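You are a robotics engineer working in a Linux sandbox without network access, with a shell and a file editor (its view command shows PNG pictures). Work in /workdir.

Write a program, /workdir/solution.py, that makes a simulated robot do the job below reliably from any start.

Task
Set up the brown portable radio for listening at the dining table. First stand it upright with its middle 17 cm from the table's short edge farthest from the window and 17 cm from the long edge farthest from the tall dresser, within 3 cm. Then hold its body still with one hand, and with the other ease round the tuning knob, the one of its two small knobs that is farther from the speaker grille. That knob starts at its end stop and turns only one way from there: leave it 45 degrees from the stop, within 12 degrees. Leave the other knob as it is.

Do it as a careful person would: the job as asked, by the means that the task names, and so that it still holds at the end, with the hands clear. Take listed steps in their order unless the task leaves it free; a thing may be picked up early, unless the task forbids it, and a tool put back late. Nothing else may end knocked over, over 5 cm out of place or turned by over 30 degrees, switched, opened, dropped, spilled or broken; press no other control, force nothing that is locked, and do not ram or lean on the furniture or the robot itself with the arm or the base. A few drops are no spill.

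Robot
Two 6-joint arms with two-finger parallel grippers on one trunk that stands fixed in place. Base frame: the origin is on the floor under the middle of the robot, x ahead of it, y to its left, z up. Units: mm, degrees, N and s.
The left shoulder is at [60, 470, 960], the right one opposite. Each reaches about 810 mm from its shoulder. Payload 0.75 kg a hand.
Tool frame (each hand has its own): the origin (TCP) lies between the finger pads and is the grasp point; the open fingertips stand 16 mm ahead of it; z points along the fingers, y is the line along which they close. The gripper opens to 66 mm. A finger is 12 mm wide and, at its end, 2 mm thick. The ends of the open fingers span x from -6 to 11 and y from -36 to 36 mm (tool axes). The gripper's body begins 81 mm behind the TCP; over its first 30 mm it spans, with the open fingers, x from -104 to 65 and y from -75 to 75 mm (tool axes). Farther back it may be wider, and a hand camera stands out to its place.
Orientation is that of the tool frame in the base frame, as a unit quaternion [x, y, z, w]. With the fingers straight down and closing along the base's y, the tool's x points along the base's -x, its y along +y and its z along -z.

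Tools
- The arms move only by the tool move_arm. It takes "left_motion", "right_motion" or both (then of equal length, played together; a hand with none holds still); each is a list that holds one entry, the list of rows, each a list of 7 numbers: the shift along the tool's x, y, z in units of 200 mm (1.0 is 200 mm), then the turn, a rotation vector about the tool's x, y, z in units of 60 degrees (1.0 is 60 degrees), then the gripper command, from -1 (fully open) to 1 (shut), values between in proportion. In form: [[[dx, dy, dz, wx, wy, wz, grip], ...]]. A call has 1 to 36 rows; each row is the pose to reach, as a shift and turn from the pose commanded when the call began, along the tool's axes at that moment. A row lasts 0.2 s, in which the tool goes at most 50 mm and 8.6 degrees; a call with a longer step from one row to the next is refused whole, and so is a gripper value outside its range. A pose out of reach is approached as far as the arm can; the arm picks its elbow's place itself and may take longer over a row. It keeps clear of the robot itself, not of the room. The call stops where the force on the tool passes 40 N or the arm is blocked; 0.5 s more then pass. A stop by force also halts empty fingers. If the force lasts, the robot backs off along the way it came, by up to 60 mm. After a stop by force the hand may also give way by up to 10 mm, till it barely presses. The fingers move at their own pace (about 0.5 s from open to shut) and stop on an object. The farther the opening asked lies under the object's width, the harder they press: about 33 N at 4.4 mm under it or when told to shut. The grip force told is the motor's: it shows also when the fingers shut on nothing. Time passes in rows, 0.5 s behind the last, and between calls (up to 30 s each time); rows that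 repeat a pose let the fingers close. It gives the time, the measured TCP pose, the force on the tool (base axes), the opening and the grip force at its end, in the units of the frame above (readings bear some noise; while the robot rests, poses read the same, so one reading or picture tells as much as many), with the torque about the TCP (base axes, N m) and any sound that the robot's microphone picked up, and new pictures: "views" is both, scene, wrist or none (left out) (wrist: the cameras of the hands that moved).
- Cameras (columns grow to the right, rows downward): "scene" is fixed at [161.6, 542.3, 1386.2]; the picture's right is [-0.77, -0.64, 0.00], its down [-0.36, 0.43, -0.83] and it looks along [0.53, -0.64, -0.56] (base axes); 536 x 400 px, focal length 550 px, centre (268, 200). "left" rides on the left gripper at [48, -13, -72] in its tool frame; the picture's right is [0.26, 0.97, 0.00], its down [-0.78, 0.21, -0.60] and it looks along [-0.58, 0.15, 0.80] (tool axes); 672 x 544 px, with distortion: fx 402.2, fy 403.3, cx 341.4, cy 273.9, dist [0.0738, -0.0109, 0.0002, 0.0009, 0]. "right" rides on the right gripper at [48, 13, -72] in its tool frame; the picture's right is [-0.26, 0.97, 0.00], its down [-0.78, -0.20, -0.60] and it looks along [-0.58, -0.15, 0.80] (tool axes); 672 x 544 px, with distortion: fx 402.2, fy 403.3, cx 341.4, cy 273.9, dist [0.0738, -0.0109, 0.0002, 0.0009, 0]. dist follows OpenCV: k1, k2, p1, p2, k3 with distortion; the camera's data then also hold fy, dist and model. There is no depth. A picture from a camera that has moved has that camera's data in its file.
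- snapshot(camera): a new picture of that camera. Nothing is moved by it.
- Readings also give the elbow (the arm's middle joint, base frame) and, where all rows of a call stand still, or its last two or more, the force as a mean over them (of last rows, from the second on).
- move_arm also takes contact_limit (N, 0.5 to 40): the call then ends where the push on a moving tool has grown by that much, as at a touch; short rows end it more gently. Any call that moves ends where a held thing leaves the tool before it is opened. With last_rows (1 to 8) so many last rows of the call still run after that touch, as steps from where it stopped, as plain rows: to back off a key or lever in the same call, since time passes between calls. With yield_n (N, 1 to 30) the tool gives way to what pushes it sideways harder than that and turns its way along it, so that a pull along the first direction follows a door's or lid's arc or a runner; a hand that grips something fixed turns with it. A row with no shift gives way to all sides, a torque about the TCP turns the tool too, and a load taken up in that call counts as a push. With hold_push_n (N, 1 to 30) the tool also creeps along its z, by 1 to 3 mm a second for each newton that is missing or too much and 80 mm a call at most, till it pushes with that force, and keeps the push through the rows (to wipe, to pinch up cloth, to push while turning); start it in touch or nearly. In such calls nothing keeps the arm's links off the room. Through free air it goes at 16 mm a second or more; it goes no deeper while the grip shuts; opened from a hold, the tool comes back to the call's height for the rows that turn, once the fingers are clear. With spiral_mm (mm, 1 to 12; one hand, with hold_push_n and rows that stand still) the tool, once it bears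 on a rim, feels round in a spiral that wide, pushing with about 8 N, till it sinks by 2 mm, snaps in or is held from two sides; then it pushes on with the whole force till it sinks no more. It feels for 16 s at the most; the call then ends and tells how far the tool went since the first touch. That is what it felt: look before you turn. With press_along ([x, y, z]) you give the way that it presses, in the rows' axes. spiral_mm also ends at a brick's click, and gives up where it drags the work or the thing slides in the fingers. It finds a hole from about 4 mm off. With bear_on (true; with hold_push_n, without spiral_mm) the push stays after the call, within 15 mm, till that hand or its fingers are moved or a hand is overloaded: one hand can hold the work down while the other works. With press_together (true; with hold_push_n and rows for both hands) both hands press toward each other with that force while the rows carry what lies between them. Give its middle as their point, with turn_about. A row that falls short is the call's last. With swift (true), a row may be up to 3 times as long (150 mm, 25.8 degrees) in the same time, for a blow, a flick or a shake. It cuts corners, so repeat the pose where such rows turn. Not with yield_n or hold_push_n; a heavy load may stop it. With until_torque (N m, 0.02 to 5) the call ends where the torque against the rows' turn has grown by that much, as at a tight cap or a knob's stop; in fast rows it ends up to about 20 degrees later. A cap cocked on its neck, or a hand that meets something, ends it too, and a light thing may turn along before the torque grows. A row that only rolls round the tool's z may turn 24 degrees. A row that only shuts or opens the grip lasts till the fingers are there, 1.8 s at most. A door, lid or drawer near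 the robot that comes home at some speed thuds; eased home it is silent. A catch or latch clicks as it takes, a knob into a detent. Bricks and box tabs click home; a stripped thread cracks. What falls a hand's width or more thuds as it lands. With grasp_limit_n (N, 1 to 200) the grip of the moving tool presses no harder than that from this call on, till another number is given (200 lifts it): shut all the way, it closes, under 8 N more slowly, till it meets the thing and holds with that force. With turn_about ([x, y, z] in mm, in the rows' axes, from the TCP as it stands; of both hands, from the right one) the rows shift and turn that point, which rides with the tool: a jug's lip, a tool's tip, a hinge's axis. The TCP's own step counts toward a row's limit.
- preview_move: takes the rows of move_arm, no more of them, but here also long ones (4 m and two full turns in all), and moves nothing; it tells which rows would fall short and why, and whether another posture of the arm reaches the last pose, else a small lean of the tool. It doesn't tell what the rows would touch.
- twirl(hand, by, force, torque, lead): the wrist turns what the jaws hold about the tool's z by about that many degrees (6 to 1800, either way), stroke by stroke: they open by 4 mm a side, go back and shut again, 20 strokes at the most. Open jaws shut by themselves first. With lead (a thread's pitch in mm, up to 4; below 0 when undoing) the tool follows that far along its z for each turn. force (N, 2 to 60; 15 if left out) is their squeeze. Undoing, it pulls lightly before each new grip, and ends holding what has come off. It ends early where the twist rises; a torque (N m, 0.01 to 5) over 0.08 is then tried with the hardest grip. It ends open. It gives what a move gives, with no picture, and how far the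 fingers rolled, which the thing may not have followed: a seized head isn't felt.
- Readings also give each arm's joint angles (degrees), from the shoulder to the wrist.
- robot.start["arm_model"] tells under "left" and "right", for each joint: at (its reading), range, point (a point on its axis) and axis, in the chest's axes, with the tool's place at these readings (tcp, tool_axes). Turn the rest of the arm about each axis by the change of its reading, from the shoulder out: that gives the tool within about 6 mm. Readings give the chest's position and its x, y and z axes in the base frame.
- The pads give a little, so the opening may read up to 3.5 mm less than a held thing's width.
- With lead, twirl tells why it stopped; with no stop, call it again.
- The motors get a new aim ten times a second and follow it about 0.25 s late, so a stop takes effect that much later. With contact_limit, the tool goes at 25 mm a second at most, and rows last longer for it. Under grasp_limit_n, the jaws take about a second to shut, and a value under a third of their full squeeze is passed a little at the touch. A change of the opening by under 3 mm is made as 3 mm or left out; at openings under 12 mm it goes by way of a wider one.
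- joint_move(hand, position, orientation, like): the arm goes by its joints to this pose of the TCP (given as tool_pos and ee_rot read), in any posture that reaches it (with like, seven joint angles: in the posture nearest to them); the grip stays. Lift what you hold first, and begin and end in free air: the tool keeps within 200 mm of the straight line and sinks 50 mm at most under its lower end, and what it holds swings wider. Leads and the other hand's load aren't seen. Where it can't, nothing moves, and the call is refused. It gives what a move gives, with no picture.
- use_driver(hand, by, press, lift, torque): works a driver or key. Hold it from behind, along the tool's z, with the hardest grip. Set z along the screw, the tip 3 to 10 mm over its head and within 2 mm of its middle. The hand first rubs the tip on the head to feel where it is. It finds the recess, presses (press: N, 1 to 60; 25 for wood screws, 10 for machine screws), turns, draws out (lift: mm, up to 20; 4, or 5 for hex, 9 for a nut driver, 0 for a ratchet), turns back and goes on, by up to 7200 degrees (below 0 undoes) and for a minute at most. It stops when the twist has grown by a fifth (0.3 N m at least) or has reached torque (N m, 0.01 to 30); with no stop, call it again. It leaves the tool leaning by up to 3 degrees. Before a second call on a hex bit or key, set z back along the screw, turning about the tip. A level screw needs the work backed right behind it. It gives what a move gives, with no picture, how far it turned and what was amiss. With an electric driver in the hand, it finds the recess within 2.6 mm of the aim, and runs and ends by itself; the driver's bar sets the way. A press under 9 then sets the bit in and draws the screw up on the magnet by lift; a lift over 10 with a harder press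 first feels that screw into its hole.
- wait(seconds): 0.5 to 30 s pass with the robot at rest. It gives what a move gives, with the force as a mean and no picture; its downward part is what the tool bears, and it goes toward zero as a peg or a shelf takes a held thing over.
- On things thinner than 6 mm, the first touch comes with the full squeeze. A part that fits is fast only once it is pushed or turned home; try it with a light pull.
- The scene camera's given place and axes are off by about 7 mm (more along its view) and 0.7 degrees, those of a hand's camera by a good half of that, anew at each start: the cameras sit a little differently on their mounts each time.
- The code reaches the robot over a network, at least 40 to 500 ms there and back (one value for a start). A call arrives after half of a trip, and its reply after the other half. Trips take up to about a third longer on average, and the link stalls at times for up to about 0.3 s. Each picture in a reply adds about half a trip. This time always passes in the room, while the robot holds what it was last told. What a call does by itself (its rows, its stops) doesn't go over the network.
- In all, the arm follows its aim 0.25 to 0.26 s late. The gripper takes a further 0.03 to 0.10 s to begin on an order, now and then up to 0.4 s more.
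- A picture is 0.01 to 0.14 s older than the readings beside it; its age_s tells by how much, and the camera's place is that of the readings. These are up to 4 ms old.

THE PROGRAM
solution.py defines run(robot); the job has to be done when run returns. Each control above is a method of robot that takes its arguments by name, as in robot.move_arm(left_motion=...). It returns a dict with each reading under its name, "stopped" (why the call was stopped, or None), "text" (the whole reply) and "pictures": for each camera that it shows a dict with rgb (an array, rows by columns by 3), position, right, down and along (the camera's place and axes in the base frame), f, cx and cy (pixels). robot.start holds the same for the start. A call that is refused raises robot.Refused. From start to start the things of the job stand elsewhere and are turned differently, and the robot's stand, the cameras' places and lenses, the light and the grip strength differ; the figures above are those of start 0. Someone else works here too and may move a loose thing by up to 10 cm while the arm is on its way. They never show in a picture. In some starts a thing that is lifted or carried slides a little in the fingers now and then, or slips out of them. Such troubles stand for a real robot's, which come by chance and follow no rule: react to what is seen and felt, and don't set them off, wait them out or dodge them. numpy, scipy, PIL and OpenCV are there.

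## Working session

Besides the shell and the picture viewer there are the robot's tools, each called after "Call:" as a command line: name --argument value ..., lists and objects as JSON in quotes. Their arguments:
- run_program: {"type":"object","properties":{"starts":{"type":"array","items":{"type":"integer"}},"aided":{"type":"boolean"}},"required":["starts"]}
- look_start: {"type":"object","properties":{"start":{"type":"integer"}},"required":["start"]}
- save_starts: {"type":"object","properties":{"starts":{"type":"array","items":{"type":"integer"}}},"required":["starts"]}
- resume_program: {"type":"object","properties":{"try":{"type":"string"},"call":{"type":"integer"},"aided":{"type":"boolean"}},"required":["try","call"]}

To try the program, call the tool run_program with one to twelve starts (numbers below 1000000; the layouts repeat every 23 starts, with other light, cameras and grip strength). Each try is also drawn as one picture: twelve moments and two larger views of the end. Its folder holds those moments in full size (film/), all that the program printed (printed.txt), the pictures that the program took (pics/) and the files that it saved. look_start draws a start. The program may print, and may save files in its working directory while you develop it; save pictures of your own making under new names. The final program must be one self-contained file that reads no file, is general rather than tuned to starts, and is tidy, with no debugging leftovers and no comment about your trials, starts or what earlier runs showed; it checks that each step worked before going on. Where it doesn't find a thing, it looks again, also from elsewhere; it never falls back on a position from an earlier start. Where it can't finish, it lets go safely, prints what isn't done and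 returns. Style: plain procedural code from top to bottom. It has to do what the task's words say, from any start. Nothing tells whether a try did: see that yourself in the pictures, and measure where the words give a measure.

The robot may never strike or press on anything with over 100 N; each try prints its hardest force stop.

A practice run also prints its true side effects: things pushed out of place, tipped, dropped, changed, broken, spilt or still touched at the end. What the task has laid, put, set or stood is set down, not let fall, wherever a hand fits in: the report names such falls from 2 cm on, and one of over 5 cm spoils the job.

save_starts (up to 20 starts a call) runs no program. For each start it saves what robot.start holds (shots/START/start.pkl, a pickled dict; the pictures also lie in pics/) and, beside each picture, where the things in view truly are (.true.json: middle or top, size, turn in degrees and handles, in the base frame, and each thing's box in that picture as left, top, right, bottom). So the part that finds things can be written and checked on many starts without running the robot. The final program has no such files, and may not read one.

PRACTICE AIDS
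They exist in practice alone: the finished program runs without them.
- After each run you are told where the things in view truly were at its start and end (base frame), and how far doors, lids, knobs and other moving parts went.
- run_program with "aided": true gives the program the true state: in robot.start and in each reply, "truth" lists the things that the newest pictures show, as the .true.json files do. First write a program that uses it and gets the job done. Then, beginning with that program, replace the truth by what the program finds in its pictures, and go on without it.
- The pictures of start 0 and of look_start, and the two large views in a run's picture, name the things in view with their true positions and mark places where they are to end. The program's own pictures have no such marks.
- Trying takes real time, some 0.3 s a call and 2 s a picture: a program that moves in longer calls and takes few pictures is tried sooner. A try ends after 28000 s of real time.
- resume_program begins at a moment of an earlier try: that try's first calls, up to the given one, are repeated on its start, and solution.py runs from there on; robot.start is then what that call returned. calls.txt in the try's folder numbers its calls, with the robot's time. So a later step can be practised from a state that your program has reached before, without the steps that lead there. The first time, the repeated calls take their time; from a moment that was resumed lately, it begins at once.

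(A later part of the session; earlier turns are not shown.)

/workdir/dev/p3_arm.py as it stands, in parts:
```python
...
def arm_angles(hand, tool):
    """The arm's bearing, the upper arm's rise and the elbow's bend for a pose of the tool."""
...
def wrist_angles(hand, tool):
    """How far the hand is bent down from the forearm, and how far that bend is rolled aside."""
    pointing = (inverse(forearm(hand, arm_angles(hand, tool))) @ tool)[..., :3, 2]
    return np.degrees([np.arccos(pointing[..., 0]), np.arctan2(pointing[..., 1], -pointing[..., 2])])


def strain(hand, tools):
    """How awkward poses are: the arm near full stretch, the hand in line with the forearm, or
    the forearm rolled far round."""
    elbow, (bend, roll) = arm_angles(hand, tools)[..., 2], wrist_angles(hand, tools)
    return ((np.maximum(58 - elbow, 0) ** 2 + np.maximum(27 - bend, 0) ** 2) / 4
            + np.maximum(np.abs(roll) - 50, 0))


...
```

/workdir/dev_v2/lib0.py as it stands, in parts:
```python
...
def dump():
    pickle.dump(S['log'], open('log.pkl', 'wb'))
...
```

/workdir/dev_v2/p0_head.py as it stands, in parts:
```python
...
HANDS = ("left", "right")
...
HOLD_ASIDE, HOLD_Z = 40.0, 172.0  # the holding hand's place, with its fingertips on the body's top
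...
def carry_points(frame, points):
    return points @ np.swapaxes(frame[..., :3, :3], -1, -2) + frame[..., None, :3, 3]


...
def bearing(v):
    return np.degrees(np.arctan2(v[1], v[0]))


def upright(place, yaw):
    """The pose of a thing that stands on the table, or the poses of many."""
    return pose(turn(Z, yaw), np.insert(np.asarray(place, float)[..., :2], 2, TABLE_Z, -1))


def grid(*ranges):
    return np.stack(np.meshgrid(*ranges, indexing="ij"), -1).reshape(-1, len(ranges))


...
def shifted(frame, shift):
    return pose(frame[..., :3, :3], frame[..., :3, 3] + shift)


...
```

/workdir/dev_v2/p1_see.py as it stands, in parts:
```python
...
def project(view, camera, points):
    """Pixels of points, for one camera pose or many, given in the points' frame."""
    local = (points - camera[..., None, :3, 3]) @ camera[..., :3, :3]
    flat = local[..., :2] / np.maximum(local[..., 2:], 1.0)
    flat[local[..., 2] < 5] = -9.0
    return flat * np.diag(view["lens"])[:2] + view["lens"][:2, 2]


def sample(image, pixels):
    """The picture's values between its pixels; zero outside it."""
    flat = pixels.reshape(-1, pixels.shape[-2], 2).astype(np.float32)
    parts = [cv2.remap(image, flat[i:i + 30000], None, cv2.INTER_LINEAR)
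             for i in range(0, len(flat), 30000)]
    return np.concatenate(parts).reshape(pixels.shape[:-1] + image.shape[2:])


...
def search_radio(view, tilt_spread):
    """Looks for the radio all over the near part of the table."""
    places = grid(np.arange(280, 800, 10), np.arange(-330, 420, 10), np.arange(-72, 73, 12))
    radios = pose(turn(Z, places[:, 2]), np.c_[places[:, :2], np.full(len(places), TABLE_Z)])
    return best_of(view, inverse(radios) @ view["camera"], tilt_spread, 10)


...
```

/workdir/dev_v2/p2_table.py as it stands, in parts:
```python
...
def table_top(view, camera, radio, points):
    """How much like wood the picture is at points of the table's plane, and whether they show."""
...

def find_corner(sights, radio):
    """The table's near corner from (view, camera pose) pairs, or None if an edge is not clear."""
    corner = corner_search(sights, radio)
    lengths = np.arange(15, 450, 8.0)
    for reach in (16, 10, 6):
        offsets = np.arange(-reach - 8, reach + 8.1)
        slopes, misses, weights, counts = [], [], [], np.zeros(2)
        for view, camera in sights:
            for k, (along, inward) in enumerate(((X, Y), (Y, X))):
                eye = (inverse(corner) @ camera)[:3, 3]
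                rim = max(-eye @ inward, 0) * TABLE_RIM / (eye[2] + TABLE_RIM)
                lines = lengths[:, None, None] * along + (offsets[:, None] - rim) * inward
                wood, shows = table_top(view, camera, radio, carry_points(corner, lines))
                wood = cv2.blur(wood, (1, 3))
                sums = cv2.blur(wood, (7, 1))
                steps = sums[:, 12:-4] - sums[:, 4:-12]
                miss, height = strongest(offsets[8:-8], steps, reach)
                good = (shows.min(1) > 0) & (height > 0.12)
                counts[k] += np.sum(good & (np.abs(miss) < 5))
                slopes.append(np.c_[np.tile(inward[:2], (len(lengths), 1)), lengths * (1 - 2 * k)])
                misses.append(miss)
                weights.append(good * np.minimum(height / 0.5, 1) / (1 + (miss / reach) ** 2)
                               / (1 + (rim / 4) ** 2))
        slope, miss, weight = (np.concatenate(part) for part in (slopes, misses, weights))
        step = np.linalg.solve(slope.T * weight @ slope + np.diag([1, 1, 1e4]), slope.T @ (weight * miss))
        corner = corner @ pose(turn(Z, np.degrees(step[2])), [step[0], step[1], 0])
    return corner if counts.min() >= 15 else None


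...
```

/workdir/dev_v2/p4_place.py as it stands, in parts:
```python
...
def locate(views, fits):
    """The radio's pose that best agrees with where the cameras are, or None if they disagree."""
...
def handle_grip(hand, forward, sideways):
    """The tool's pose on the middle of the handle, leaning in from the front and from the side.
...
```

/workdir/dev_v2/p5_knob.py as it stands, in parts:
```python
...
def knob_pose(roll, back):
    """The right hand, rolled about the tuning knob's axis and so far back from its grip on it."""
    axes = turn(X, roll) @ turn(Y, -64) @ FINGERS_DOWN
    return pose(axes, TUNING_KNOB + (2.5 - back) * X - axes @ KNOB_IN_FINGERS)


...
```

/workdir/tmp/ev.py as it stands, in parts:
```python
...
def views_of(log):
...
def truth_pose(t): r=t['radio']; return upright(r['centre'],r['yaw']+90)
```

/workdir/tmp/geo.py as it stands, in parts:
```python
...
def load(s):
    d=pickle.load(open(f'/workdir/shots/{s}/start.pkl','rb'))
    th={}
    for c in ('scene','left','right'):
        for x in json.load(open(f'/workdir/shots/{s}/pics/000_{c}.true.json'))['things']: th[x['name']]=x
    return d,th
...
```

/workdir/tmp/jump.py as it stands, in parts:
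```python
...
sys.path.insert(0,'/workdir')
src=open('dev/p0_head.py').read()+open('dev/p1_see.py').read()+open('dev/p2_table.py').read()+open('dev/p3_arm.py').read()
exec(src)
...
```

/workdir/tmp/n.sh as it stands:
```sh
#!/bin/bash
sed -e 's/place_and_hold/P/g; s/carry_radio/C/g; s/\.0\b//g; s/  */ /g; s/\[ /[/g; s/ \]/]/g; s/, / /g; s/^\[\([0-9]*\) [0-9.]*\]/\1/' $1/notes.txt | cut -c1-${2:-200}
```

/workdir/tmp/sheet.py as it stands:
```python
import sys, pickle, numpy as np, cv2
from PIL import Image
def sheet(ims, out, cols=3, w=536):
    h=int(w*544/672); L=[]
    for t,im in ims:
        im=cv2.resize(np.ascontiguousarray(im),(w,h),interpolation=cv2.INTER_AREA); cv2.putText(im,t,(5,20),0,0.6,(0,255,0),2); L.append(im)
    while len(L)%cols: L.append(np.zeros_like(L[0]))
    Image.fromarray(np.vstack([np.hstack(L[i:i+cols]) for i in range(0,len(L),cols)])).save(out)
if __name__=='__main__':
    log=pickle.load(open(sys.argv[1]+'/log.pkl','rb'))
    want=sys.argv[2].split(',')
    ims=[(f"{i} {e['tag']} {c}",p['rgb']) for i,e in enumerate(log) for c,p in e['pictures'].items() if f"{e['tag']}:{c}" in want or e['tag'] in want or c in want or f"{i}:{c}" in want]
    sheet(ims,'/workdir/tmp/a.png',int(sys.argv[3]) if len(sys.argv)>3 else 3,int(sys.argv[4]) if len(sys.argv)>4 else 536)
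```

```bash
cd /workdir && tmp/n.sh runs/017_start107 220 | awk '($1>=44 && $1<=58) || ($1>=70 && $1<=81) || ($1>=136 && $1<=139)'; cat tmp/fits.py
```

```text
44 reach r n=13 [360. -82. 1036.] err [1.8 1.3 -4.2] 0.7 tau [0.1 -1.4 -2.6] F25 lead [-0.2 -0.6 -0.5] sag [-0.3 0. 0.1] gap 66 q [59 23 64 -16 89 3] 
45 truth [518 -59 856] -20.00 0 760.00 [518 -59 944] [0 0]
45 sight right sure 121 0.99 0.84 seen off [4.6 -2.1 -1.3] [1.4 0.1 -0.2] [8.3 1.4]
46 reach r n=9 [508. -86. 1003.] err [1.7 -5.2 -2.1] 1 tau [-0.1 -3. -1.8] F23 lead [0. -0.6 -0.2] sag [0.1 0.7 0.2] gap 34 q [36 26 70 15 53 -39] 
47 reach r n=3 [508. -80. 981.] err [1.6 0.9 0.7] 0.5 tau [-0. -2.3 2.2] F8 lead [0.3 -0.4 0.7] sag [0.4 0.6 0.3] gap 34 q [36 27 73 17 48 -41] 
48 truth [518 -59 856] -20.00 0 760.00 [518 -59 944] [0 0]
48 watch left sure 117 0.91 0.91 seen off [-0.2 0.5 0.5] [0.1 -0.1 0.3]
49 reach r n=7 [518. -57. 946.] err [-2.9 2.1 0.5] 0.6 tau [-0. -2.8 -1.9] F23 lead [0.3 -0.5 -0.3] sag [0.3 0.6 0.1] gap 34 q [37 34 69 16 46 -40] 
50 reach r n=2 [523. -57. 946.] err [1.3 1.7 0.3] 0.6 tau [0.5 -2. 0.3] F6 lead [-0. -0.4 -0.1] sag [-0.2 0.4 -0.2] gap 34 q [37 34 68 15 45 -40] 
51 truth [518 -59 856] -20.00 0 760.00 [518 -59 944] [0 0]
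51 watch left sure 119 0.93 0.89 seen off [0.3 0.3 0.1] [0.2 -0.1 0.2]
52 set_opening<C r n=1 [521. -56. 945.] err [0. 0. 0.] 0 tau [-0.4 -2.5 -0.7] F14 lead [-0.1 -0.4 -0.1] sag [-0.2 0.4 -0.2] gap 11 q [37 34 68 16 45 -40] 
53 hoist r n=2 [520. -57. 946.] err [-1.7 -1.4 -3.4] 0.7 tau [-0.5 3.8 -3.3] F12 lead [-0.1 1.7 -0.4] sag [-0.2 0.4 -0.2] gap 11 q [37 34 68 15 46 -39] 
54 hoist r n=2 [522. -57. 952.] err [-0.9 -1.9 -3.7] 0.7 tau [-0.7 6.4 -4.8] F17 lead [-0.2 2.7 -0.9] sag [-0.2 0.4 -0.2] gap 11 q [37 34 67 15 47 -39] 
55 hoist r n=2 [527. -52. 979.] err [2.8 2.8 17.6] 2.1 tau [-0.6 0.2 0.] F2 lead [0. 0. 0.] sag [0.2 -0.1 -0.] gap 0 q [37 33 64 15 48 -38] stopped in row 4 (right hand): the held thing left the tool; the commanded pose 
57 truth [530 -49 856] -20.00 0 760.00 [530 -49 944] [0 0]
58 set_opening<let_go r n=1 [527. -52. 979.] err [0. 0. 0.] 0 tau [0.1 -0.2 0.2] F1 lead [0. 0. 0.] sag [0.2 -0.1 -0.] gap 34 q [37 33 64 15 48 -38] 
70 truth [530 -49 856] -20.00 0 760.00 [530 -49 944] [0 0]
70 watch left sure 127 0.99 0.97 seen off [-0. -0. 0.] [0.1 -0. -0.]
71 reach r n=8 [533. -47. 945.] err [-0.5 0.5 -0.5] 0.2 tau [0.6 -2.6 -1.8] F24 lead [0.1 -1.1 -1.] sag [-0.2 0. -0.6] gap 34 q [37 38 62 15 48 -39] 
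72 truth [530 -49 856] -20.00 0 760.00 [530 -49 944] [0 0]
72 watch left sure 122 0.95 0.92 seen off [0.4 -0.1 -0.4] [-0. 0.1 -0.1]
73 set_opening<C r n=1 [533. -46. 944.] err [0. 0. 0.] 0 tau [0.2 -2.9 0.5] F9 lead [-0. -0.6 -0.4] sag [-0.2 0. -0.6] gap 10 q [37 38 62 15 48 -38] 
74 hoist r n=2 [530. -46. 944.] err [-2.9 -0.4 -4.1] 0.6 tau [-0. 3.9 -4.1] F19 lead [-0.2 1.3 -1.] sag [-0.2 0. -0.6] gap 10 q [38 38 62 15 49 -38] 
75 hoist r n=2 [534. -46. 952.] err [0.6 -1.3 -1.6] 0.3 tau [-0.5 6.9 -6.] F24 lead [-0.1 2.4 -1.2] sag [-0.2 0. -0.6] gap 10 q [37 38 60 15 50 -38] 
76 hoist r n=2 [535. -46. 958.] err [0.1 -1.2 -2.] 0.3 tau [-0. 7.6 -4.5] F15 lead [-0.1 2.5 -1.3] sag [-0.2 0. -0.6] gap 10 q [37 38 59 15 52 -38] 
77 hoist r n=2 [536. -42. 974.] err [0.9 2.3 11.8] 1.5 tau [-0.3 3.5 -2.1] F7 lead [-0. 1.6 -0.9] sag [-0.2 0. -0.6] gap 13 q [37 37 58 15 52 -37] 
78 hoist r n=7 [536. -41. 975.] err [5.9 11. 12.4] 7.7 tau [-0.2 0.4 -0.4] F2 lead [0. 0. 0.] sag [0.1 -0.2 0.1] gap 0 q [37 37 58 15 52 -37] stopped in row 1 (right hand): the held thing left the tool; the commanded pos
80 truth [542 -36 856] -20.00 0 760.00 [542 -36 944] [0 0]
81 set_opening<let_go r n=1 [536. -41. 975.] err [0. 0. 0.] 0 tau [-0.4 -0.1 -0.2] F2 lead [0. 0. 0.] sag [0.1 -0.2 0.1] gap 34 q [37 37 58 15 52 -37] 
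136 look_round l n=24 [160. 222. 1152.] err [-0.5 1.6 2.1] 0.5 tau [0.3 1.4 0.9] F8 lead [0.8 0.5 0.2] sag [0.7 -0. -0.] gap 66 q [72 -25 98 -5 91 18] 
136 look_round r n=24 [155. -224. 1155.] err [-5.3 -4.3 5.4] 1.5 tau [0.2 2.3 -2.7] F9 lead [-1.2 -0.3 -1.2] sag [-1.3 -1.3 -0.7] gap 66 q [74 -26 99 -6 91 19] 
137 truth [451 -124 856] 55.00 0 760.00 [451 -124 944] [0]
138 truth [451 -124 856] 55.00 0 760.00 [451 -124 944] [0]
139 truth [451 -124 856] 55.00 0 760.00 [451 -124 944] [0]
139 search scene sure 110 0.86 0.86 seen off [449.7 -114.2 757.5] [-0.3 0.2 55.5]
139 search left UNSURE 46 0.36 0.30 seen off [813. -306.7 742.2] [-0. 1.1 -73.1]
139 search right sure 103 0.80 0.83 seen off [436.1 -141.7 746.7] [0.6 3.1 52.8]
139 locate [-0.2 -0.5 -0.2 0.1 0.3 0.8]
139 survey [449.6 -118.4] 55.29 goal [327.4 118.3] corner yaw -54.42 off [122.2 -236.8]
139 plan 45.82 right [15 35] [327.4 118.3] 7.50
139 looking [0. 35.]
import sys,glob,pickle
sys.path.insert(0,'tmp')
exec(open('tmp/ev.py').read())
d=sys.argv[1]; calls=[int(a) for a in sys.argv[2:]]
L=pickle.load(open(d+'/log.pkl','rb')); ims=[]
for e in L:
    if e['call'] in calls:
        c=list(e['pictures'])[0]; v=make_view(e['pictures'][c])
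        im=drawfit(v,e['fit']['camera']) if 'fit' in e else e['pictures'][c]['rgb'][...,:3]
        s=min(640/im.shape[1],520/im.shape[0]); ims.append(cv2.resize(np.ascontiguousarray(im),None,fx=s,fy=s))
n=min(3,len(ims)); S=np.zeros((520*((len(ims)+n-1)//n),640*n,3),np.uint8)
for i,im in enumerate(ims): S[(i//n)*520:(i//n)*520+im.shape[0],(i%n)*640:(i%n)*640+im.shape[1]]=im
Image.fromarray(S).save('tmp/a.png')
```

```bash
cd /workdir && python3 tmp/fits.py runs/017_start107 137 138 139 && cat tmp/ev.py | head -40
```

```text
import sys, pickle, glob, time, json
import numpy as np, cv2
from PIL import Image
for f in ('p0_head','p1_see','p2_table'):
    try: exec(open(f'/workdir/dev/{f}.py').read())
    except FileNotFoundError: pass
from sheet import sheet
def tool_of(r,h): return pose(Rotation.from_quat(r[h+'_ee_rot']).as_matrix(), r[h+'_tool_pos'])
def views_of(log):
    acc={}; out=[]
    for i,e in enumerate(log):
        for c,p in e['pictures'].items():
            v=make_view(p); v['cam']=c; v['tag']=e['tag']; v['i']=i; v['truth']=e.get('truth'); v['r']=e['r']
            if c!='scene':
                T=tool_of(e['r'],c); a=acc.setdefault(c,dict(n=0,w=0,nom=inverse(T)@v['camera'])); gap=e['r'][c+'_finger_gap']
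                if gap>65 and not (a['n']>=2 and a['q']>0.93):
                    a['n']+=1; a['w']=a['w']+v['cues']; a['m'],a['q']=fit_mount(v,a['w']/a['n'],a['nom'])
                v['camera']=T@a['m']; hide_fingers(v,a['m'],gap); v['mount']=a['m'];v['mq']=a['q']; v['nom']=a['nom']; v['tool']=T
            out.append(v)
    return out
def drawfit(v,cam,crop=True):
    im=np.clip(np.exp(v['light'])-15,0,255).astype(np.uint8); im[v['free']==0]//=2
    im=cv2.resize(im,None,fx=2,fy=2); P=radio_outline(cam[:3,3])[0]; uv=project(v,cam,P)*2+.5
    for a,b in uv:
        if abs(a)<3000 and abs(b)<3000: cv2.circle(im,(int(round(a)),int(round(b))),2,(0,255,0),-1)
    if crop:
        x0,y0=np.clip(uv.min(0)-40,0,[1100,900]).astype(int); x1,y1=np.clip(uv.max(0)+40,200,3000).astype(int)
        if im[y0:y1,x0:x1].size: im=im[y0:y1,x0:x1]
    return im
def err(v,fit,T):
    true=inverse(T)@v['camera']; c=fit['camera']
    return rotation_vector(c[:3,:3]@true[:3,:3].T), c[:3,3]-true[:3,3]
def truth_pose(t): r=t['radio']; return upright(r['centre'],r['yaw']+90)
```

View /workdir/tmp/a.png

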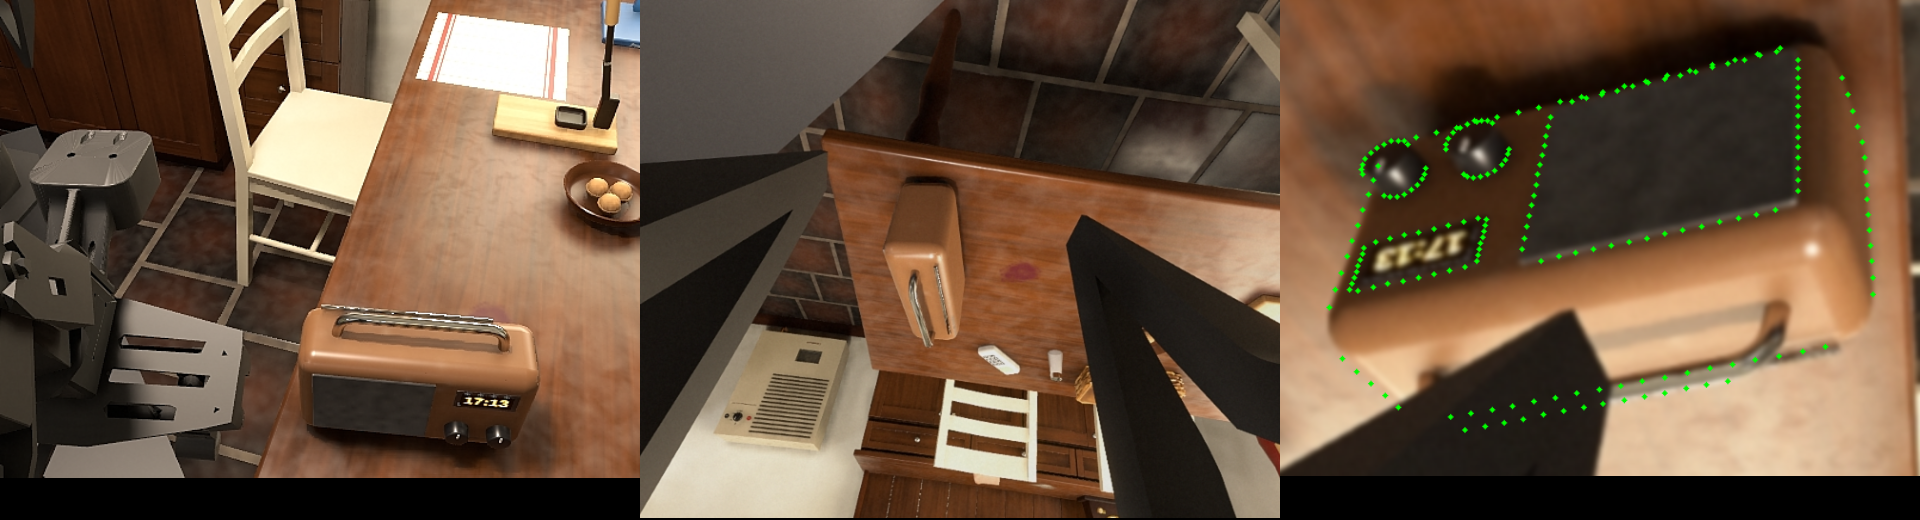

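```bash
cd /workdir && nproc && free -g | head -2 && cat > tmp/surv.py <<'E'
import sys,os,re
sys.path.insert(0,'tmp')
exec(open('tmp/ev.py').read())
def dev(*a): pass
exec(open('dev/p4_place.py').read())
from multiprocessing import Pool
GOAL={0:(488,106),1:(453,71),6:(453,0),9:(523,0),11:(488,35),12:(453,-71),13:(453,-70),15:(453,-141),17:(523,142)}
for k in (3,8,16,18,20): GOAL[k]=GOAL[0]
for k in (2,4,5,7,10,14,19,21,22): GOAL[k]=GOAL[1]
def one(d):
    out='tmp/surv/'+os.path.basename(d)+'.pkl'
    if os.path.exists(out): return
    cv2.setNumThreads(1)
    log=pickle.load(open(d+'/log.pkl','rb'))
    keep=[i for i,e in enumerate(log) if e['tag']=='search']
    V=views_of([e for i,e in enumerate(log) if i in (1,2) or any(k-2<=i<=k for k in keep)])[2:]
    res=[]
    for j in range(0,len(V),3):
        views={v['cam']:v for v in V[j:j+3]}
        fits={c:search_radio(v,1.0 if c=='scene' else 3.5) for c,v in views.items()}
        for v in views.values():
            for k in ('cues',): v.pop(k)
            v['light']=v['light'].astype(np.float16); v['brown']=v['brown'].astype(np.float16)
        res.append(dict(views=views,fits=fits,call=log[keep[j//3]]['call'],truth=log[keep[j//3]]['truth'],goal=GOAL[int(d.split('start')[1])%23],name=os.path.basename(d)))
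    pickle.dump(res,open(out,'wb'))
if __name__=='__main__':
    os.makedirs('tmp/surv',exist_ok=True)
    Pool(int(os.cpu_count())).map(one,sys.argv[1:],1)
E
time python3 tmp/surv.py runs/014_* runs/015_* runs/016_* runs/017_*; du -sh tmp/surv
```

```text
2
               total        used        free      shared  buff/cache   available
Mem:               3           0           2           0           1           3
1.7G	tmp/surv
real	1m33.970s
user	2m57.872s
sys	0m2.937s
```

```bash
cd /workdir && df -h . | tail -1; cat > tmp/surv2.py <<'E'
import sys,os,re,glob,itertools
sys.path.insert(0,'tmp')
exec(open('tmp/ev.py').read())
def dev(*a): pass
exec(open('dev/p4_place.py').read())
from multiprocessing import Pool
np.set_printoptions(precision=1,suppress=True,linewidth=200)
def one(f):
    cv2.setNumThreads(1); out=[]
    for s in pickle.load(open(f,'rb')):
        views=s['views']; fits={c:f for c,f in s['fits'].items() if f['sure']}
        if not any(h in fits for h in HANDS): continue
        radio=locate(views,fits)
        if radio is None: continue
        T=truth_pose(s['truth'])
        for sub in (list(fits),)+tuple([c for c in fits if c!=h] for h in HANDS if len(fits)==3):
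            corner=find_corner([(views[c],radio@fits[c]['camera']) for c in sub],radio)
            if corner is None: out.append((s['name'],s['call'],''.join(c[0] for c in sub),None)); continue
            goal=carry_points(corner,np.array([[170,170,0]]))[0,:2]
            out.append((s['name'],s['call'],''.join(c[0] for c in sub),np.linalg.norm((goal-radio[:2,3])-(s['goal']-T[:2,3])),goal-s['goal'],bearing(corner[:3,0]),bearing(T[:3,0])))
    return out
if __name__=='__main__':
    R=sum(Pool(2).map(one,sorted(glob.glob('tmp/surv/*.pkl')),1),[])
    for sub in ('slr','sr','sl','lr','l','r'):
        E=np.array([r[3] for r in R if r[2]==sub and r[3] is not None])
        if len(E): print(sub,len(E),'none',sum(r[2]==sub and r[3] is None for r in R),'pct',np.percentile(E,[50,90,99,100]))
    for r in R:
        if r[3] is None or r[3]>12: print(r)
E
time python3 tmp/surv2.py
```

```text
/dev/vda        252G  6.2G   76G   8% /
slr 70 none 0 pct [ 3.4  5.7 10.1 15.5]
sr 69 none 10 pct [  5.9  11.1 104.5 282.6]
sl 66 none 4 pct [ 4.7 11.6 19.7 22.3]
lr 54 none 0 pct [2.8 4.5 5.6 6.3]
('014_start0', 51, 'r', None)
('014_start0', 102, 'r', None)
('014_start11', 7, 'sl', None)
('014_start11', 24, 'sl', None)
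('014_start11', 39, 'sr', np.float64(20.656986156056508), array([-3.5,  5.2]), np.float64(-37.100415084375726), np.float64(1.0))
('014_start15', 7, 'sr', None)
('014_start15', 45, 'sr', None)
('014_start15', 45, 'sl', np.float64(13.650070982189474), array([-3.4,  8.8]), np.float64(-46.736027072394435), np.float64(-19.999999999999996))
('014_start15', 86, 'sr', None)
('014_start15', 109, 'sr', None)
('014_start15', 150, 'sl', np.float64(13.037716224892941), array([ 5.3, 17.1]), np.float64(-45.73675637898965), np.float64(18.0))
('014_start15', 199, 'slr', np.float64(15.47573913505485), array([ 7.7, 20.5]), np.float64(-47.16208729202705), np.float64(18.0))
('014_start15', 199, 'sl', np.float64(13.82893687611229), array([ 6.8, 18.8]), np.float64(-45.531163451893065), np.float64(18.0))
('015_start11', 7, 'sl', None)
('017_start100', 7, 'sl', np.float64(12.39041940458166), array([ 9.1, -4.2]), np.float64(-45.661025303029994), np.float64(0.0))
('017_start101', 88, 'sl', np.float64(18.256223307010792), array([ 3.3, 40.9]), np.float64(-42.84436603613259), np.float64(25.0))
('017_start103', 66, 'sr', None)
('017_start103', 111, 'sr', None)
('017_start105', 7, 'sl', np.float64(22.287080355652886), array([-9.5, 21.7]), np.float64(-45.274933925878244), np.float64(0.0))
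('017_start105', 47, 'sl', None)
('017_start107', 7, 'sr', None)
('017_start107', 43, 'sr', None)
('017_start107', 64, 'sr', None)
('017_start107', 87, 'sr', None)
('017_start107', 139, 'sr', np.float64(282.5502419381028), array([-125.5,  259.3]), np.float64(-54.41949902058785), np.float64(55.0))
('017_start108', 7, 'sr', np.float64(13.223956837032325), array([ 2.5, -3.1]), np.float64(-44.287608826947015), np.float64(0.0))
real	1m18.298s
user	2m31.060s
sys	0m1.604s
```

```bash
cd /workdir && cat > tmp/surv3.py <<'E'
import sys,os,re,glob,itertools
sys.path.insert(0,'tmp')
exec(open('tmp/ev.py').read())
def dev(*a): pass
exec(open('dev/p4_place.py').read())
rows=[]
for name,call in zip(sys.argv[1::2],sys.argv[2::2]):
    s=[s for s in pickle.load(open('tmp/surv/%s.pkl'%name,'rb')) if s['call']==int(call)][0]
    views=s['views']; fits={c:f for c,f in s['fits'].items() if f['sure']}
    radio=locate(views,fits); ims=[]
    for c,v in views.items():
        cam=radio@fits[c]['camera'] if c in fits else v['camera']
        P=grid(np.arange(900,0,-2.5),np.arange(500,-600,-2.5)); P=np.c_[P,np.full(len(P),760.)].reshape(360,440,3)
        w,sh=table_top(v,cam,radio,P)
        px=project(v,cam,P.reshape(-1,3)).reshape(360,440,2)
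        im=sample(np.clip(np.exp(v['light'].astype(np.float32))-15,0,255),px)*(0.4+0.6*sh[...,None])
        g=np.array(s['goal']); cv2.circle(im,(int((500-g[1])/2.5),int((900-g[0]+240.4)/2.5)),3,(0,255,0),-1)
        ims.append(im)
    rows.append(np.hstack(ims))
Image.fromarray(np.vstack(rows).astype(np.uint8)).save('tmp/a.png')
E
python3 tmp/surv3.py 017_start107 139 017_start107 7 017_start103 66
```

```text
(no output)
```

View /workdir/tmp/a.png

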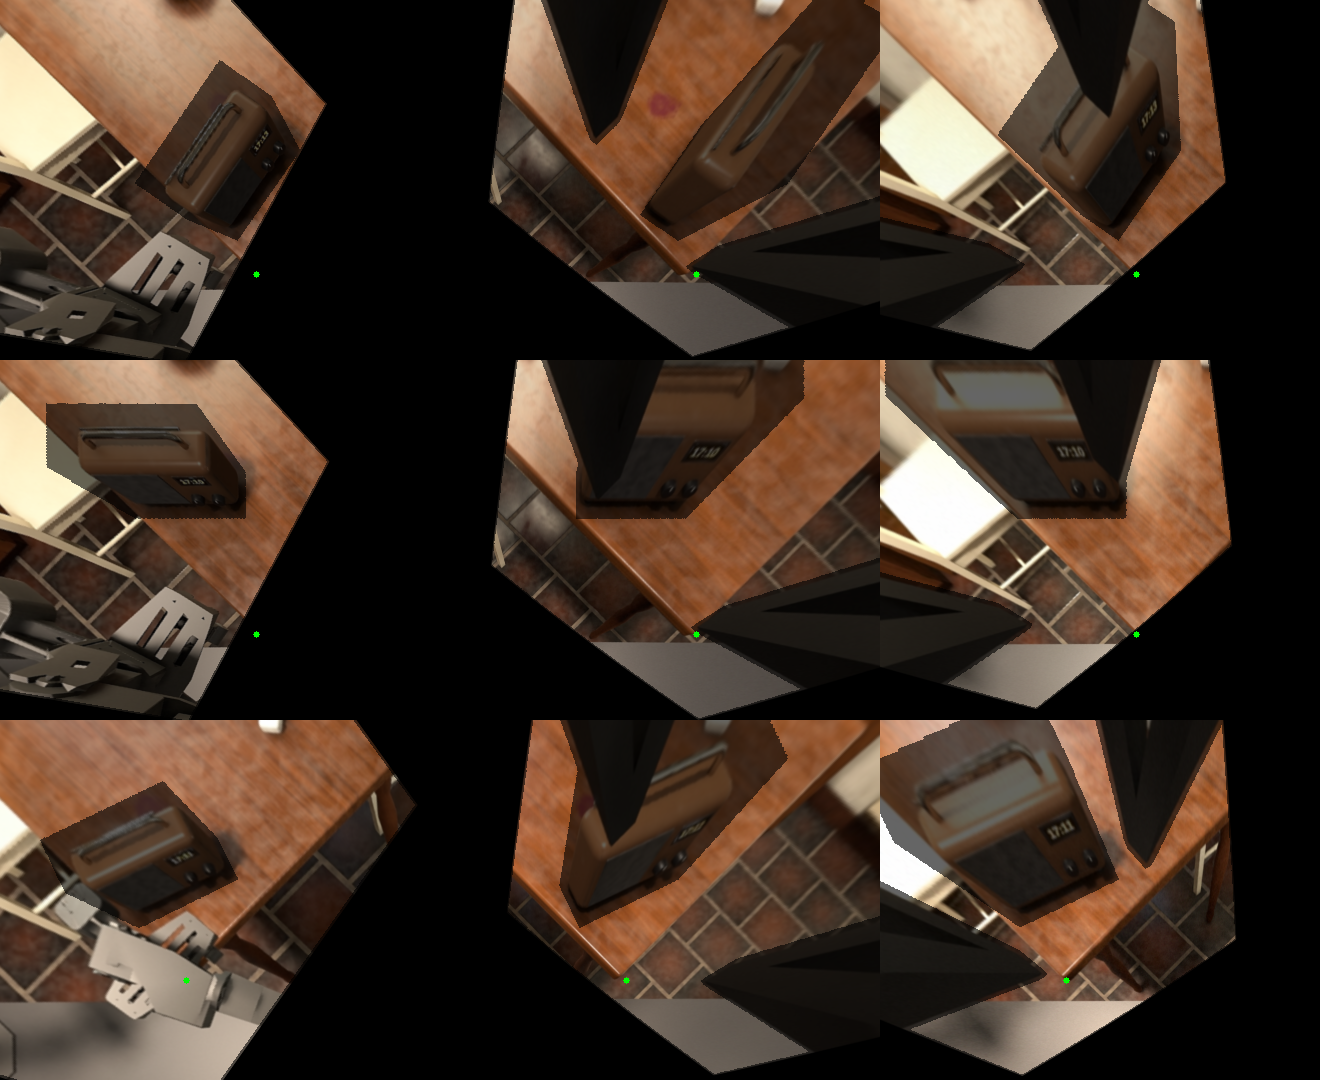

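```bash
cd /workdir && cat > tmp/hang.py <<'E'
import sys,re,numpy as np
rows=[]
for d in sys.argv[1:]:
    cur=None; last=None
    for l in open(d+'/notes.txt'):
        l=re.sub(r'\s+',' ',l)
        if ' plan ' in l:
            m=re.search(r'plan \S+ (\w+) \[ ?(-?\d+) +(-?\d+)\]',l); cur=[d[-12:],m[1],int(m[2]),int(m[3]),[],None]; rows.append(cur); last=None
        elif cur is not None:
            if 'look_round' in l: cur=None
            elif 'set_opening<carry' in l:
                m=re.search(r'n=1 \[(.*?)\].*gap (\d+)',l); cur[5]=(np.array(m[1].split(),float),int(m[2]))
            elif ' truth ' in l:
                m=re.search(r'truth \[(.*?)\] (\S+) (\S+) (\S+) \[(.*?)\]',l)
                c=np.array(m[1].split(','),float); h=np.array(m[5].split(','),float); y=np.radians(float(m[2]))
                v=h-c; loc=np.array([v[0]*np.cos(y)+v[1]*np.sin(y),-v[0]*np.sin(y)+v[1]*np.cos(y)])
                if last=='hoist' and float(m[4])>762: cur[4].append(np.degrees(loc/88))
                last=None
            elif 'hoist' in l: last='hoist'
for r in sorted(rows,key=lambda r:(r[1],r[3],r[2])):
    if r[4]: print(r[0],r[1][0],r[2],r[3],'gap',r[5][1],'first',r[4][0].round(1),'mean',np.mean(r[4],0).round(1),len(r[4]))
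E
python3 tmp/hang.py runs/015_* runs/016_* runs/017_*
```

```text
/016_start22 l 45 0 gap 9 first [-0.1 -1.3] mean [-0.4 -1.2] 5
017_start108 l 50 0 gap 9 first [-1.3 -0.6] mean [-1.9 -0.4] 7
s/015_start5 l 20 5 gap 9 first [-0.9  1.1] mean [-0.7  1. ] 2
/015_start16 l 45 5 gap 9 first [-0.6  0.7] mean [-0.4  0.3] 3
017_start110 l 15 10 gap 9 first [-0.6  0.7] mean [-0.4  0.2] 6
/016_start18 l 20 10 gap 11 first [0.  1.3] mean [0.4 1. ] 6
/016_start20 l 25 10 gap 11 first [-1.1  2.1] mean [-1.   3.1] 4
s/016_start4 l 25 10 gap 9 first [2.  0.4] mean [2.6 0.1] 4
017_start102 l 30 10 gap 9 first [0.7 0.6] mean [1.6 0.5] 9
/015_start16 l 45 10 gap 8 first [-2.   2.6] mean [-1.2  1.9] 4
017_start109 l 45 10 gap 9 first [-0.5  1.4] mean [-0.2  0.2] 6
017_start107 l 60 10 gap 8 first [-0.6 -0.1] mean [-0.9  0.3] 4
017_start106 l 5 15 gap 12 first [-0.5  0.8] mean [-0.6  0.4] 3
s/015_start7 l 45 15 gap 9 first [-1.2  0.8] mean [-0.9  0. ] 5
/015_start14 l 0 20 gap 11 first [-0.6  0.7] mean [-1.5  1.8] 6
017_start106 l 0 20 gap 12 first [0. 0.] mean [-0.3  0.4] 2
017_start100 l 5 20 gap 12 first [-0.6  0.1] mean [-0.2 -0.1] 4
/015_start11 l 60 20 gap 9 first [-1.9  0.2] mean [-2.1 -0.5] 5
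017_start103 l 60 20 gap 9 first [-0.6  0.1] mean [-1.1 -0.6] 3
/016_start21 l 0 25 gap 12 first [-0.6  1.3] mean [-0.9  1.2] 6
017_start100 l 0 25 gap 7 first [2.2 3.1] mean [2.2 3.1] 1
s/015_start8 l 0 30 gap 12 first [-2.1 -2.5] mean [-1.4 -3.3] 6
s/016_start8 l 0 30 gap 12 first [-0.8 -1.9] mean [-1.3 -3.1] 6
s/015_start3 l 0 35 gap 11 first [-3.9  0.5] mean [-4.5  0.6] 4
s/015_start6 l 0 35 gap 12 first [-0.3  0.9] mean [0. 1.] 4
/015_start13 l 25 35 gap 12 first [0. 0.] mean [-0.3  0. ] 5
017_start105 l 25 35 gap 10 first [-1.3  4.6] mean [-1.2  4.9] 6
017_start104 l 30 35 gap 12 first [-1.3  0.7] mean [-1.2  1.2] 5
s/015_start9 r 50 5 gap 8 first [-0.7 -2. ] mean [-0.7 -2. ] 1
s/015_start9 r 50 5 gap 8 first [ 1.3 -0.2] mean [ 0.8 -0.9] 3
017_start101 r 50 5 gap 8 first [-0.1 -0.6] mean [ 0.4 -1.4] 4
017_start103 r 55 5 gap 8 first [ 0.1 -1.5] mean [ 0.2 -1.2] 2
s/015_start5 r 50 10 gap 8 first [ 0.  -5.2] mean [-0.9 -5.1] 2
/015_start19 r 50 15 gap 8 first [ 1.2 -0.8] mean [-0.1 -1.9] 4
017_start111 r 50 15 gap 8 first [ 0.6 -0.1] mean [ 0.1 -0.9] 3
017_start107 r 10 35 gap 10 first [ 0.2 -4. ] mean [ 0.7 -4.5] 10
017_start107 r 15 35 gap 12 first [-0.8 -3.2] mean [-1.1 -3.5] 11
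s/015_start2 r 45 35 gap 9 first [ 0.3 -3.3] mean [-0.1 -3.6] 8
s/015_start6 r 50 35 gap 9 first [0. 0.] mean [ 0.1 -0.9] 4
```

```bash
cd /workdir && python3 - <<'E'
p='dev/p2_table.py'; s=open(p).read()
s=s.replace('''        slopes, misses, weights, counts = [], [], [], np.zeros(2)
''','''        slopes, misses, weights, shown, agreeing = [], [], [], np.zeros(2), np.zeros(2)
''')
s=s.replace('''                counts[k] += np.sum(good & (np.abs(miss) < 5))
''','''                shown[k] += np.sum(shows.min(1) > 0)
                agreeing[k] += np.sum(good & (np.abs(miss) < 5))
''')
s=s.replace('''    return corner if counts.min() >= 15 else None
''','''    STATS.append((agreeing.min(), (agreeing / np.maximum(shown, 1)).min(), evenness(sights, radio, corner)))
    return corner
''')
s=s.replace('''def find_corner(sights''','''def evenness(sights, radio, corner):
    """The share of the surface inside a corner that is as even as a table's top."""
    steps = np.arange(20, 320, 6.0)
    points = carry_points(corner, grid(steps, steps, [0])).reshape(len(steps), len(steps), 3)
    even = []
    for view, camera in sights:
        wood, shows = table_top(view, camera, radio, points)
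        patch = np.ones((5, 5), np.uint8)
        even += list((cv2.dilate(wood, patch) - cv2.erode(wood, patch))[cv2.erode(shows, patch) > 0] < 0.5)
    return np.mean(even) if even else 0.0


def find_corner(sights''')
open(p,'w').write(s)
E
cat > tmp/surv4.py <<'E'
import sys,os,re,glob,itertools
sys.path.insert(0,'tmp')
exec(open('tmp/ev.py').read())
def dev(*a): pass
STATS=[]
exec(open('dev/p4_place.py').read())
from multiprocessing import Pool
np.set_printoptions(precision=2,suppress=True,linewidth=200)
def one(f):
    cv2.setNumThreads(1); out=[]
    for s in pickle.load(open(f,'rb')):
        views=s['views']; fits={c:f for c,f in s['fits'].items() if f['sure']}
        if not any(h in fits for h in HANDS): continue
        radio=locate(views,fits)
        if radio is None: continue
        T=truth_pose(s['truth'])
        for sub in [c for n in (1,2,3) for c in itertools.combinations(fits,n)]:
            corner=find_corner([(views[c],radio@fits[c]['camera']) for c in sub],radio)
            goal=carry_points(corner,np.array([[170,170,0]]))[0,:2]
            out.append((s['name'],s['call'],''.join(c[0] for c in sub),np.linalg.norm((goal-radio[:2,3])-(s['goal']-T[:2,3])),*STATS[-1],bearing(corner[:3,0])))
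    return out
if __name__=='__main__':
    R=sum(Pool(2).map(one,sorted(glob.glob('tmp/surv/*.pkl')),1),[])
    pickle.dump(R,open('tmp/R.pkl','wb'))
E
time python3 tmp/surv4.py; cat > tmp/surv5.py <<'E'
import pickle,numpy as np
np.set_printoptions(precision=2,suppress=True,linewidth=200)
R=pickle.load(open('tmp/R.pkl','rb'))
for sub in ('slr','lr','sl','sr','l','r','s'):
    A=np.array([r[3:] for r in R if r[2]==sub]); g=(A[:,0]<25)&(A[:,1]>=15)
    print(sub,len(A),g.sum(),'min',A[g,1:4].min(0),'p5',np.percentile(A[g,1:4],5,0),'p50',np.percentile(A[g,1:4],50,0),'err',np.percentile(A[g,0],[50,90,100]))
for r in R:
    if r[3]>18 and r[4]>=15: print(r[:3],np.array(r[3:]))
E
python3 tmp/surv5.py
```

```text
slr 70 70 min [37.    0.45  0.84] p5 [40.45  0.55  0.89] p50 [81.5   0.74  1.  ] err [ 3.36  5.67 15.48]
lr 124 124 min [35.    0.5   0.93] p5 [39.15  0.58  0.98] p50 [63.    0.82  1.  ] err [ 2.87  4.71 15.28]
sl 70 66 min [19.    0.17  0.74] p5 [30.    0.39  0.83] p50 [54.5   0.73  1.  ] err [ 4.72 11.55 22.29]
sr 79 68 min [16.    0.3   0.76] p5 [20.35  0.35  0.84] p50 [37.    0.62  0.99] err [ 5.75 10.7  20.66]
l 124 123 min [16.    0.33  1.  ] p5 [26.1   0.87  1.  ] p50 [43.  1.  1.] err [ 4.55  7.57 15.24]
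r 135 98 min [15.    0.4   0.95] p5 [16.    0.67  0.97] p50 [23.   0.8  1. ] err [ 6.74 10.39 14.03]
s 79 30 min [16.    0.42  0.5 ] p5 [19.7   0.49  0.82] p50 [37.    0.86  1.  ] err [ 9.88 16.53 21.05]
('014_start1', 7, 's') [ 21.05  37.     0.67   1.   -44.52]
('014_start1', 95, 's') [ 20.36  37.     0.67   0.99 -45.09]
('014_start1', 139, 's') [ 19.89  37.     0.67   0.99 -44.87]
('014_start11', 39, 'sr') [ 20.66  44.     0.4    0.98 -37.1 ]
('015_start5', 7, 's') [198.12  16.     0.3    0.86 -37.04]
('015_start7', 45, 's') [ 38.91  16.     0.3    0.83 -38.85]
('015_start7', 94, 's') [ 36.85  17.     0.31   0.83 -38.98]
('016_start22', 91, 'r') [ 47.06  15.     0.79   0.98 -43.65]
('017_start101', 88, 's') [ 28.32  22.     0.4    0.4  -51.83]
('017_start101', 88, 'sl') [ 18.26  23.     0.21   0.77 -42.84]
('017_start103', 7, 's') [136.25  23.     0.79   0.94 -43.98]
('017_start103', 36, 's') [132.32  15.     0.89   0.93 -43.93]
('017_start105', 7, 'sl') [ 22.29  19.     0.17   0.95 -45.27]
('017_start105', 94, 's') [ 67.24  15.     0.27   0.93 -67.13]
('017_start107', 7, 's') [374.64  20.     0.36   0.35 -68.24]
('017_start107', 43, 's') [389.21  21.     0.38   0.32 -70.62]
('017_start107', 87, 's') [368.7   25.     0.45   0.39 -66.69]
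('017_start107', 139, 's') [385.68  22.     0.4    0.39 -67.78]
('017_start107', 139, 'sr') [282.55  23.     0.25   0.44 -54.42]
real	1m54.584s
user	3m44.640s
sys	0m2.189s
```

```bash
cd /workdir && cat > tmp/t12.py <<'E'
import sys
def dev(*a): pass
for f in ('p0_head','p1_see','p2_table','p3_arm','p4_place','p5_knob'): exec(open(f'dev/{f}.py').read())
np.set_printoptions(precision=0,suppress=True,linewidth=200)
yaws=np.arange(-10,66,5.)
print('yaw      ',yaws)
for g in ((488,106),(453,71),(453,0),(523,0),(488,35),(453,-71),(453,-141),(523,142)):
    ends=upright(np.array(g,float),yaws)
    leans=np.arange(20,51,5); grips=shifted(handle_grip("left",0,leans),HOLD_ASIDE*Y)
    s=(strain("left",ends[:,None]@grips)+leans/2).min(1)
    k=ends@knob_pose(0,0)
    print(g,'hold',s); print('   knob elbow',arm_angles('right',k)[:,2],'\n   bend',wrist_angles('right',k)[0], '\n   far elbow',arm_angles('right',ends@shifted(knob_pose(0,130),60*Z))[:,2])
E
python3 tmp/t12.py
```

```text
yaw       [-10.  -5.   0.   5.  10.  15.  20.  25.  30.  35.  40.  45.  50.  55.  60.  65.]
(488, 106) hold [14. 11. 10. 10. 10. 10. 10. 10. 10. 10. 10. 10. 10. 10. 10. 10.]
   knob elbow [49. 57. 64. 69. 73. 77. 79. 81. 81. 81. 80. 78. 75. 71. 66. 60.] 
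   bend [71. 64. 58. 53. 47. 42. 37. 33. 28. 25. 21. 19. 19. 19. 22. 26.] 
   far elbow [ 52.  64.  75.  84.  92.  98. 104. 108. 111. 113. 113. 112. 109. 106. 101.  94.]
(453, 71) hold [10. 10. 10. 10. 10. 10. 10. 10. 10. 10. 10. 10. 10. 10. 10. 10.]
   knob elbow [66. 73. 78. 83. 87. 90. 92. 94. 94. 94. 93. 92. 89. 86. 82. 77.] 
   bend [70. 64. 59. 54. 49. 45. 41. 37. 34. 31. 29. 27. 26. 26. 27. 30.] 
   far elbow [ 66.  77.  86.  94. 102. 108. 114. 118. 121. 123. 124. 123. 120. 117. 112. 106.]
(453, 0) hold [22. 18. 16. 15. 13. 12. 12. 12. 11. 10. 10. 10. 11. 12. 12. 12.]
   knob elbow [ 87.  92.  96. 100. 103. 106. 107. 108. 108. 107. 106. 104. 101.  97.  93.  88.] 
   bend [65. 61. 56. 53. 49. 46. 43. 41. 39. 37. 35. 34. 34. 34. 35. 37.] 
   far elbow [ 88.  96. 104. 112. 118. 124. 129. 132. 135. 136. 135. 133. 129. 124. 119. 112.]
(523, 0) hold [166.  80.  40.  27.  23.  21.  20.  18.  18.  18.  18.  18.  18.  18.  18.  19.]
   knob elbow [79. 84. 88. 91. 94. 96. 97. 97. 96. 94. 92. 89. 85. 81. 75. 69.] 
   bend [60. 55. 51. 47. 43. 39. 36. 33. 31. 29. 28. 27. 28. 30. 33. 36.] 
   far elbow [ 86.  94. 102. 108. 114. 119. 123. 125. 126. 125. 123. 120. 115. 110. 103.  96.]
(488, 35) hold [26. 20. 18. 15. 15. 13. 12. 12. 11. 10. 10. 10. 10. 10. 11. 12.]
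   knob elbow [74. 79. 84. 88. 91. 94. 95. 96. 96. 95. 94. 91. 88. 84. 79. 74.] 
   bend [65. 60. 55. 50. 46. 42. 38. 35. 32. 30. 28. 27. 27. 28. 30. 33.] 
   far elbow [ 77.  86.  95. 102. 109. 114. 119. 123. 125. 125. 125. 122. 119. 114. 108. 102.]
(453, -71) hold [71. 37. 26. 23. 22. 20. 20. 19. 18. 18. 18. 18. 20. 20. 21. 22.]
   knob elbow [104. 108. 112. 115. 117. 119. 120. 120. 119. 118. 115. 113. 109. 105. 100.  95.] 
   bend [62. 58. 55. 53. 51. 49. 47. 45. 44. 43. 42. 41. 41. 41. 42. 44.] 
   far elbow [106. 113. 120. 127. 133. 138. 142. 145. 146. 145. 143. 139. 134. 128. 122. 115.]
(453, -141) hold [851. 317. 177. 106.  67.  47.  36.  31.  30.  30.  31.  35.  45.  65. 101. 168.]
   knob elbow [118. 122. 125. 127. 129. 130. 130. 129. 127. 125. 122. 119. 115. 110. 105. 100.] 
   bend [60. 58. 56. 55. 54. 53. 52. 51. 49. 48. 47. 46. 46. 47. 48. 50.] 
   far elbow [121. 128. 135. 141. 147. 151. 154. 155. 154. 151. 147. 141. 135. 129. 121. 114.]
(523, 142) hold [21. 16. 13. 10. 10. 10. 10. 10. 10. 10. 10. 10. 10. 10. 10. 10.]
   knob elbow [20. 35. 44. 51. 56. 60. 63. 65. 66. 65. 64. 61. 58. 53. 46. 37.] 
   bend [74. 66. 59. 52. 46. 40. 34. 29. 23. 18. 14. 10. 10. 13. 18. 25.] 
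   far elbow [ 30.  48.  61.  71.  80.  87.  92.  97. 100. 101. 101. 100.  97.  93.  88.  81.]
```

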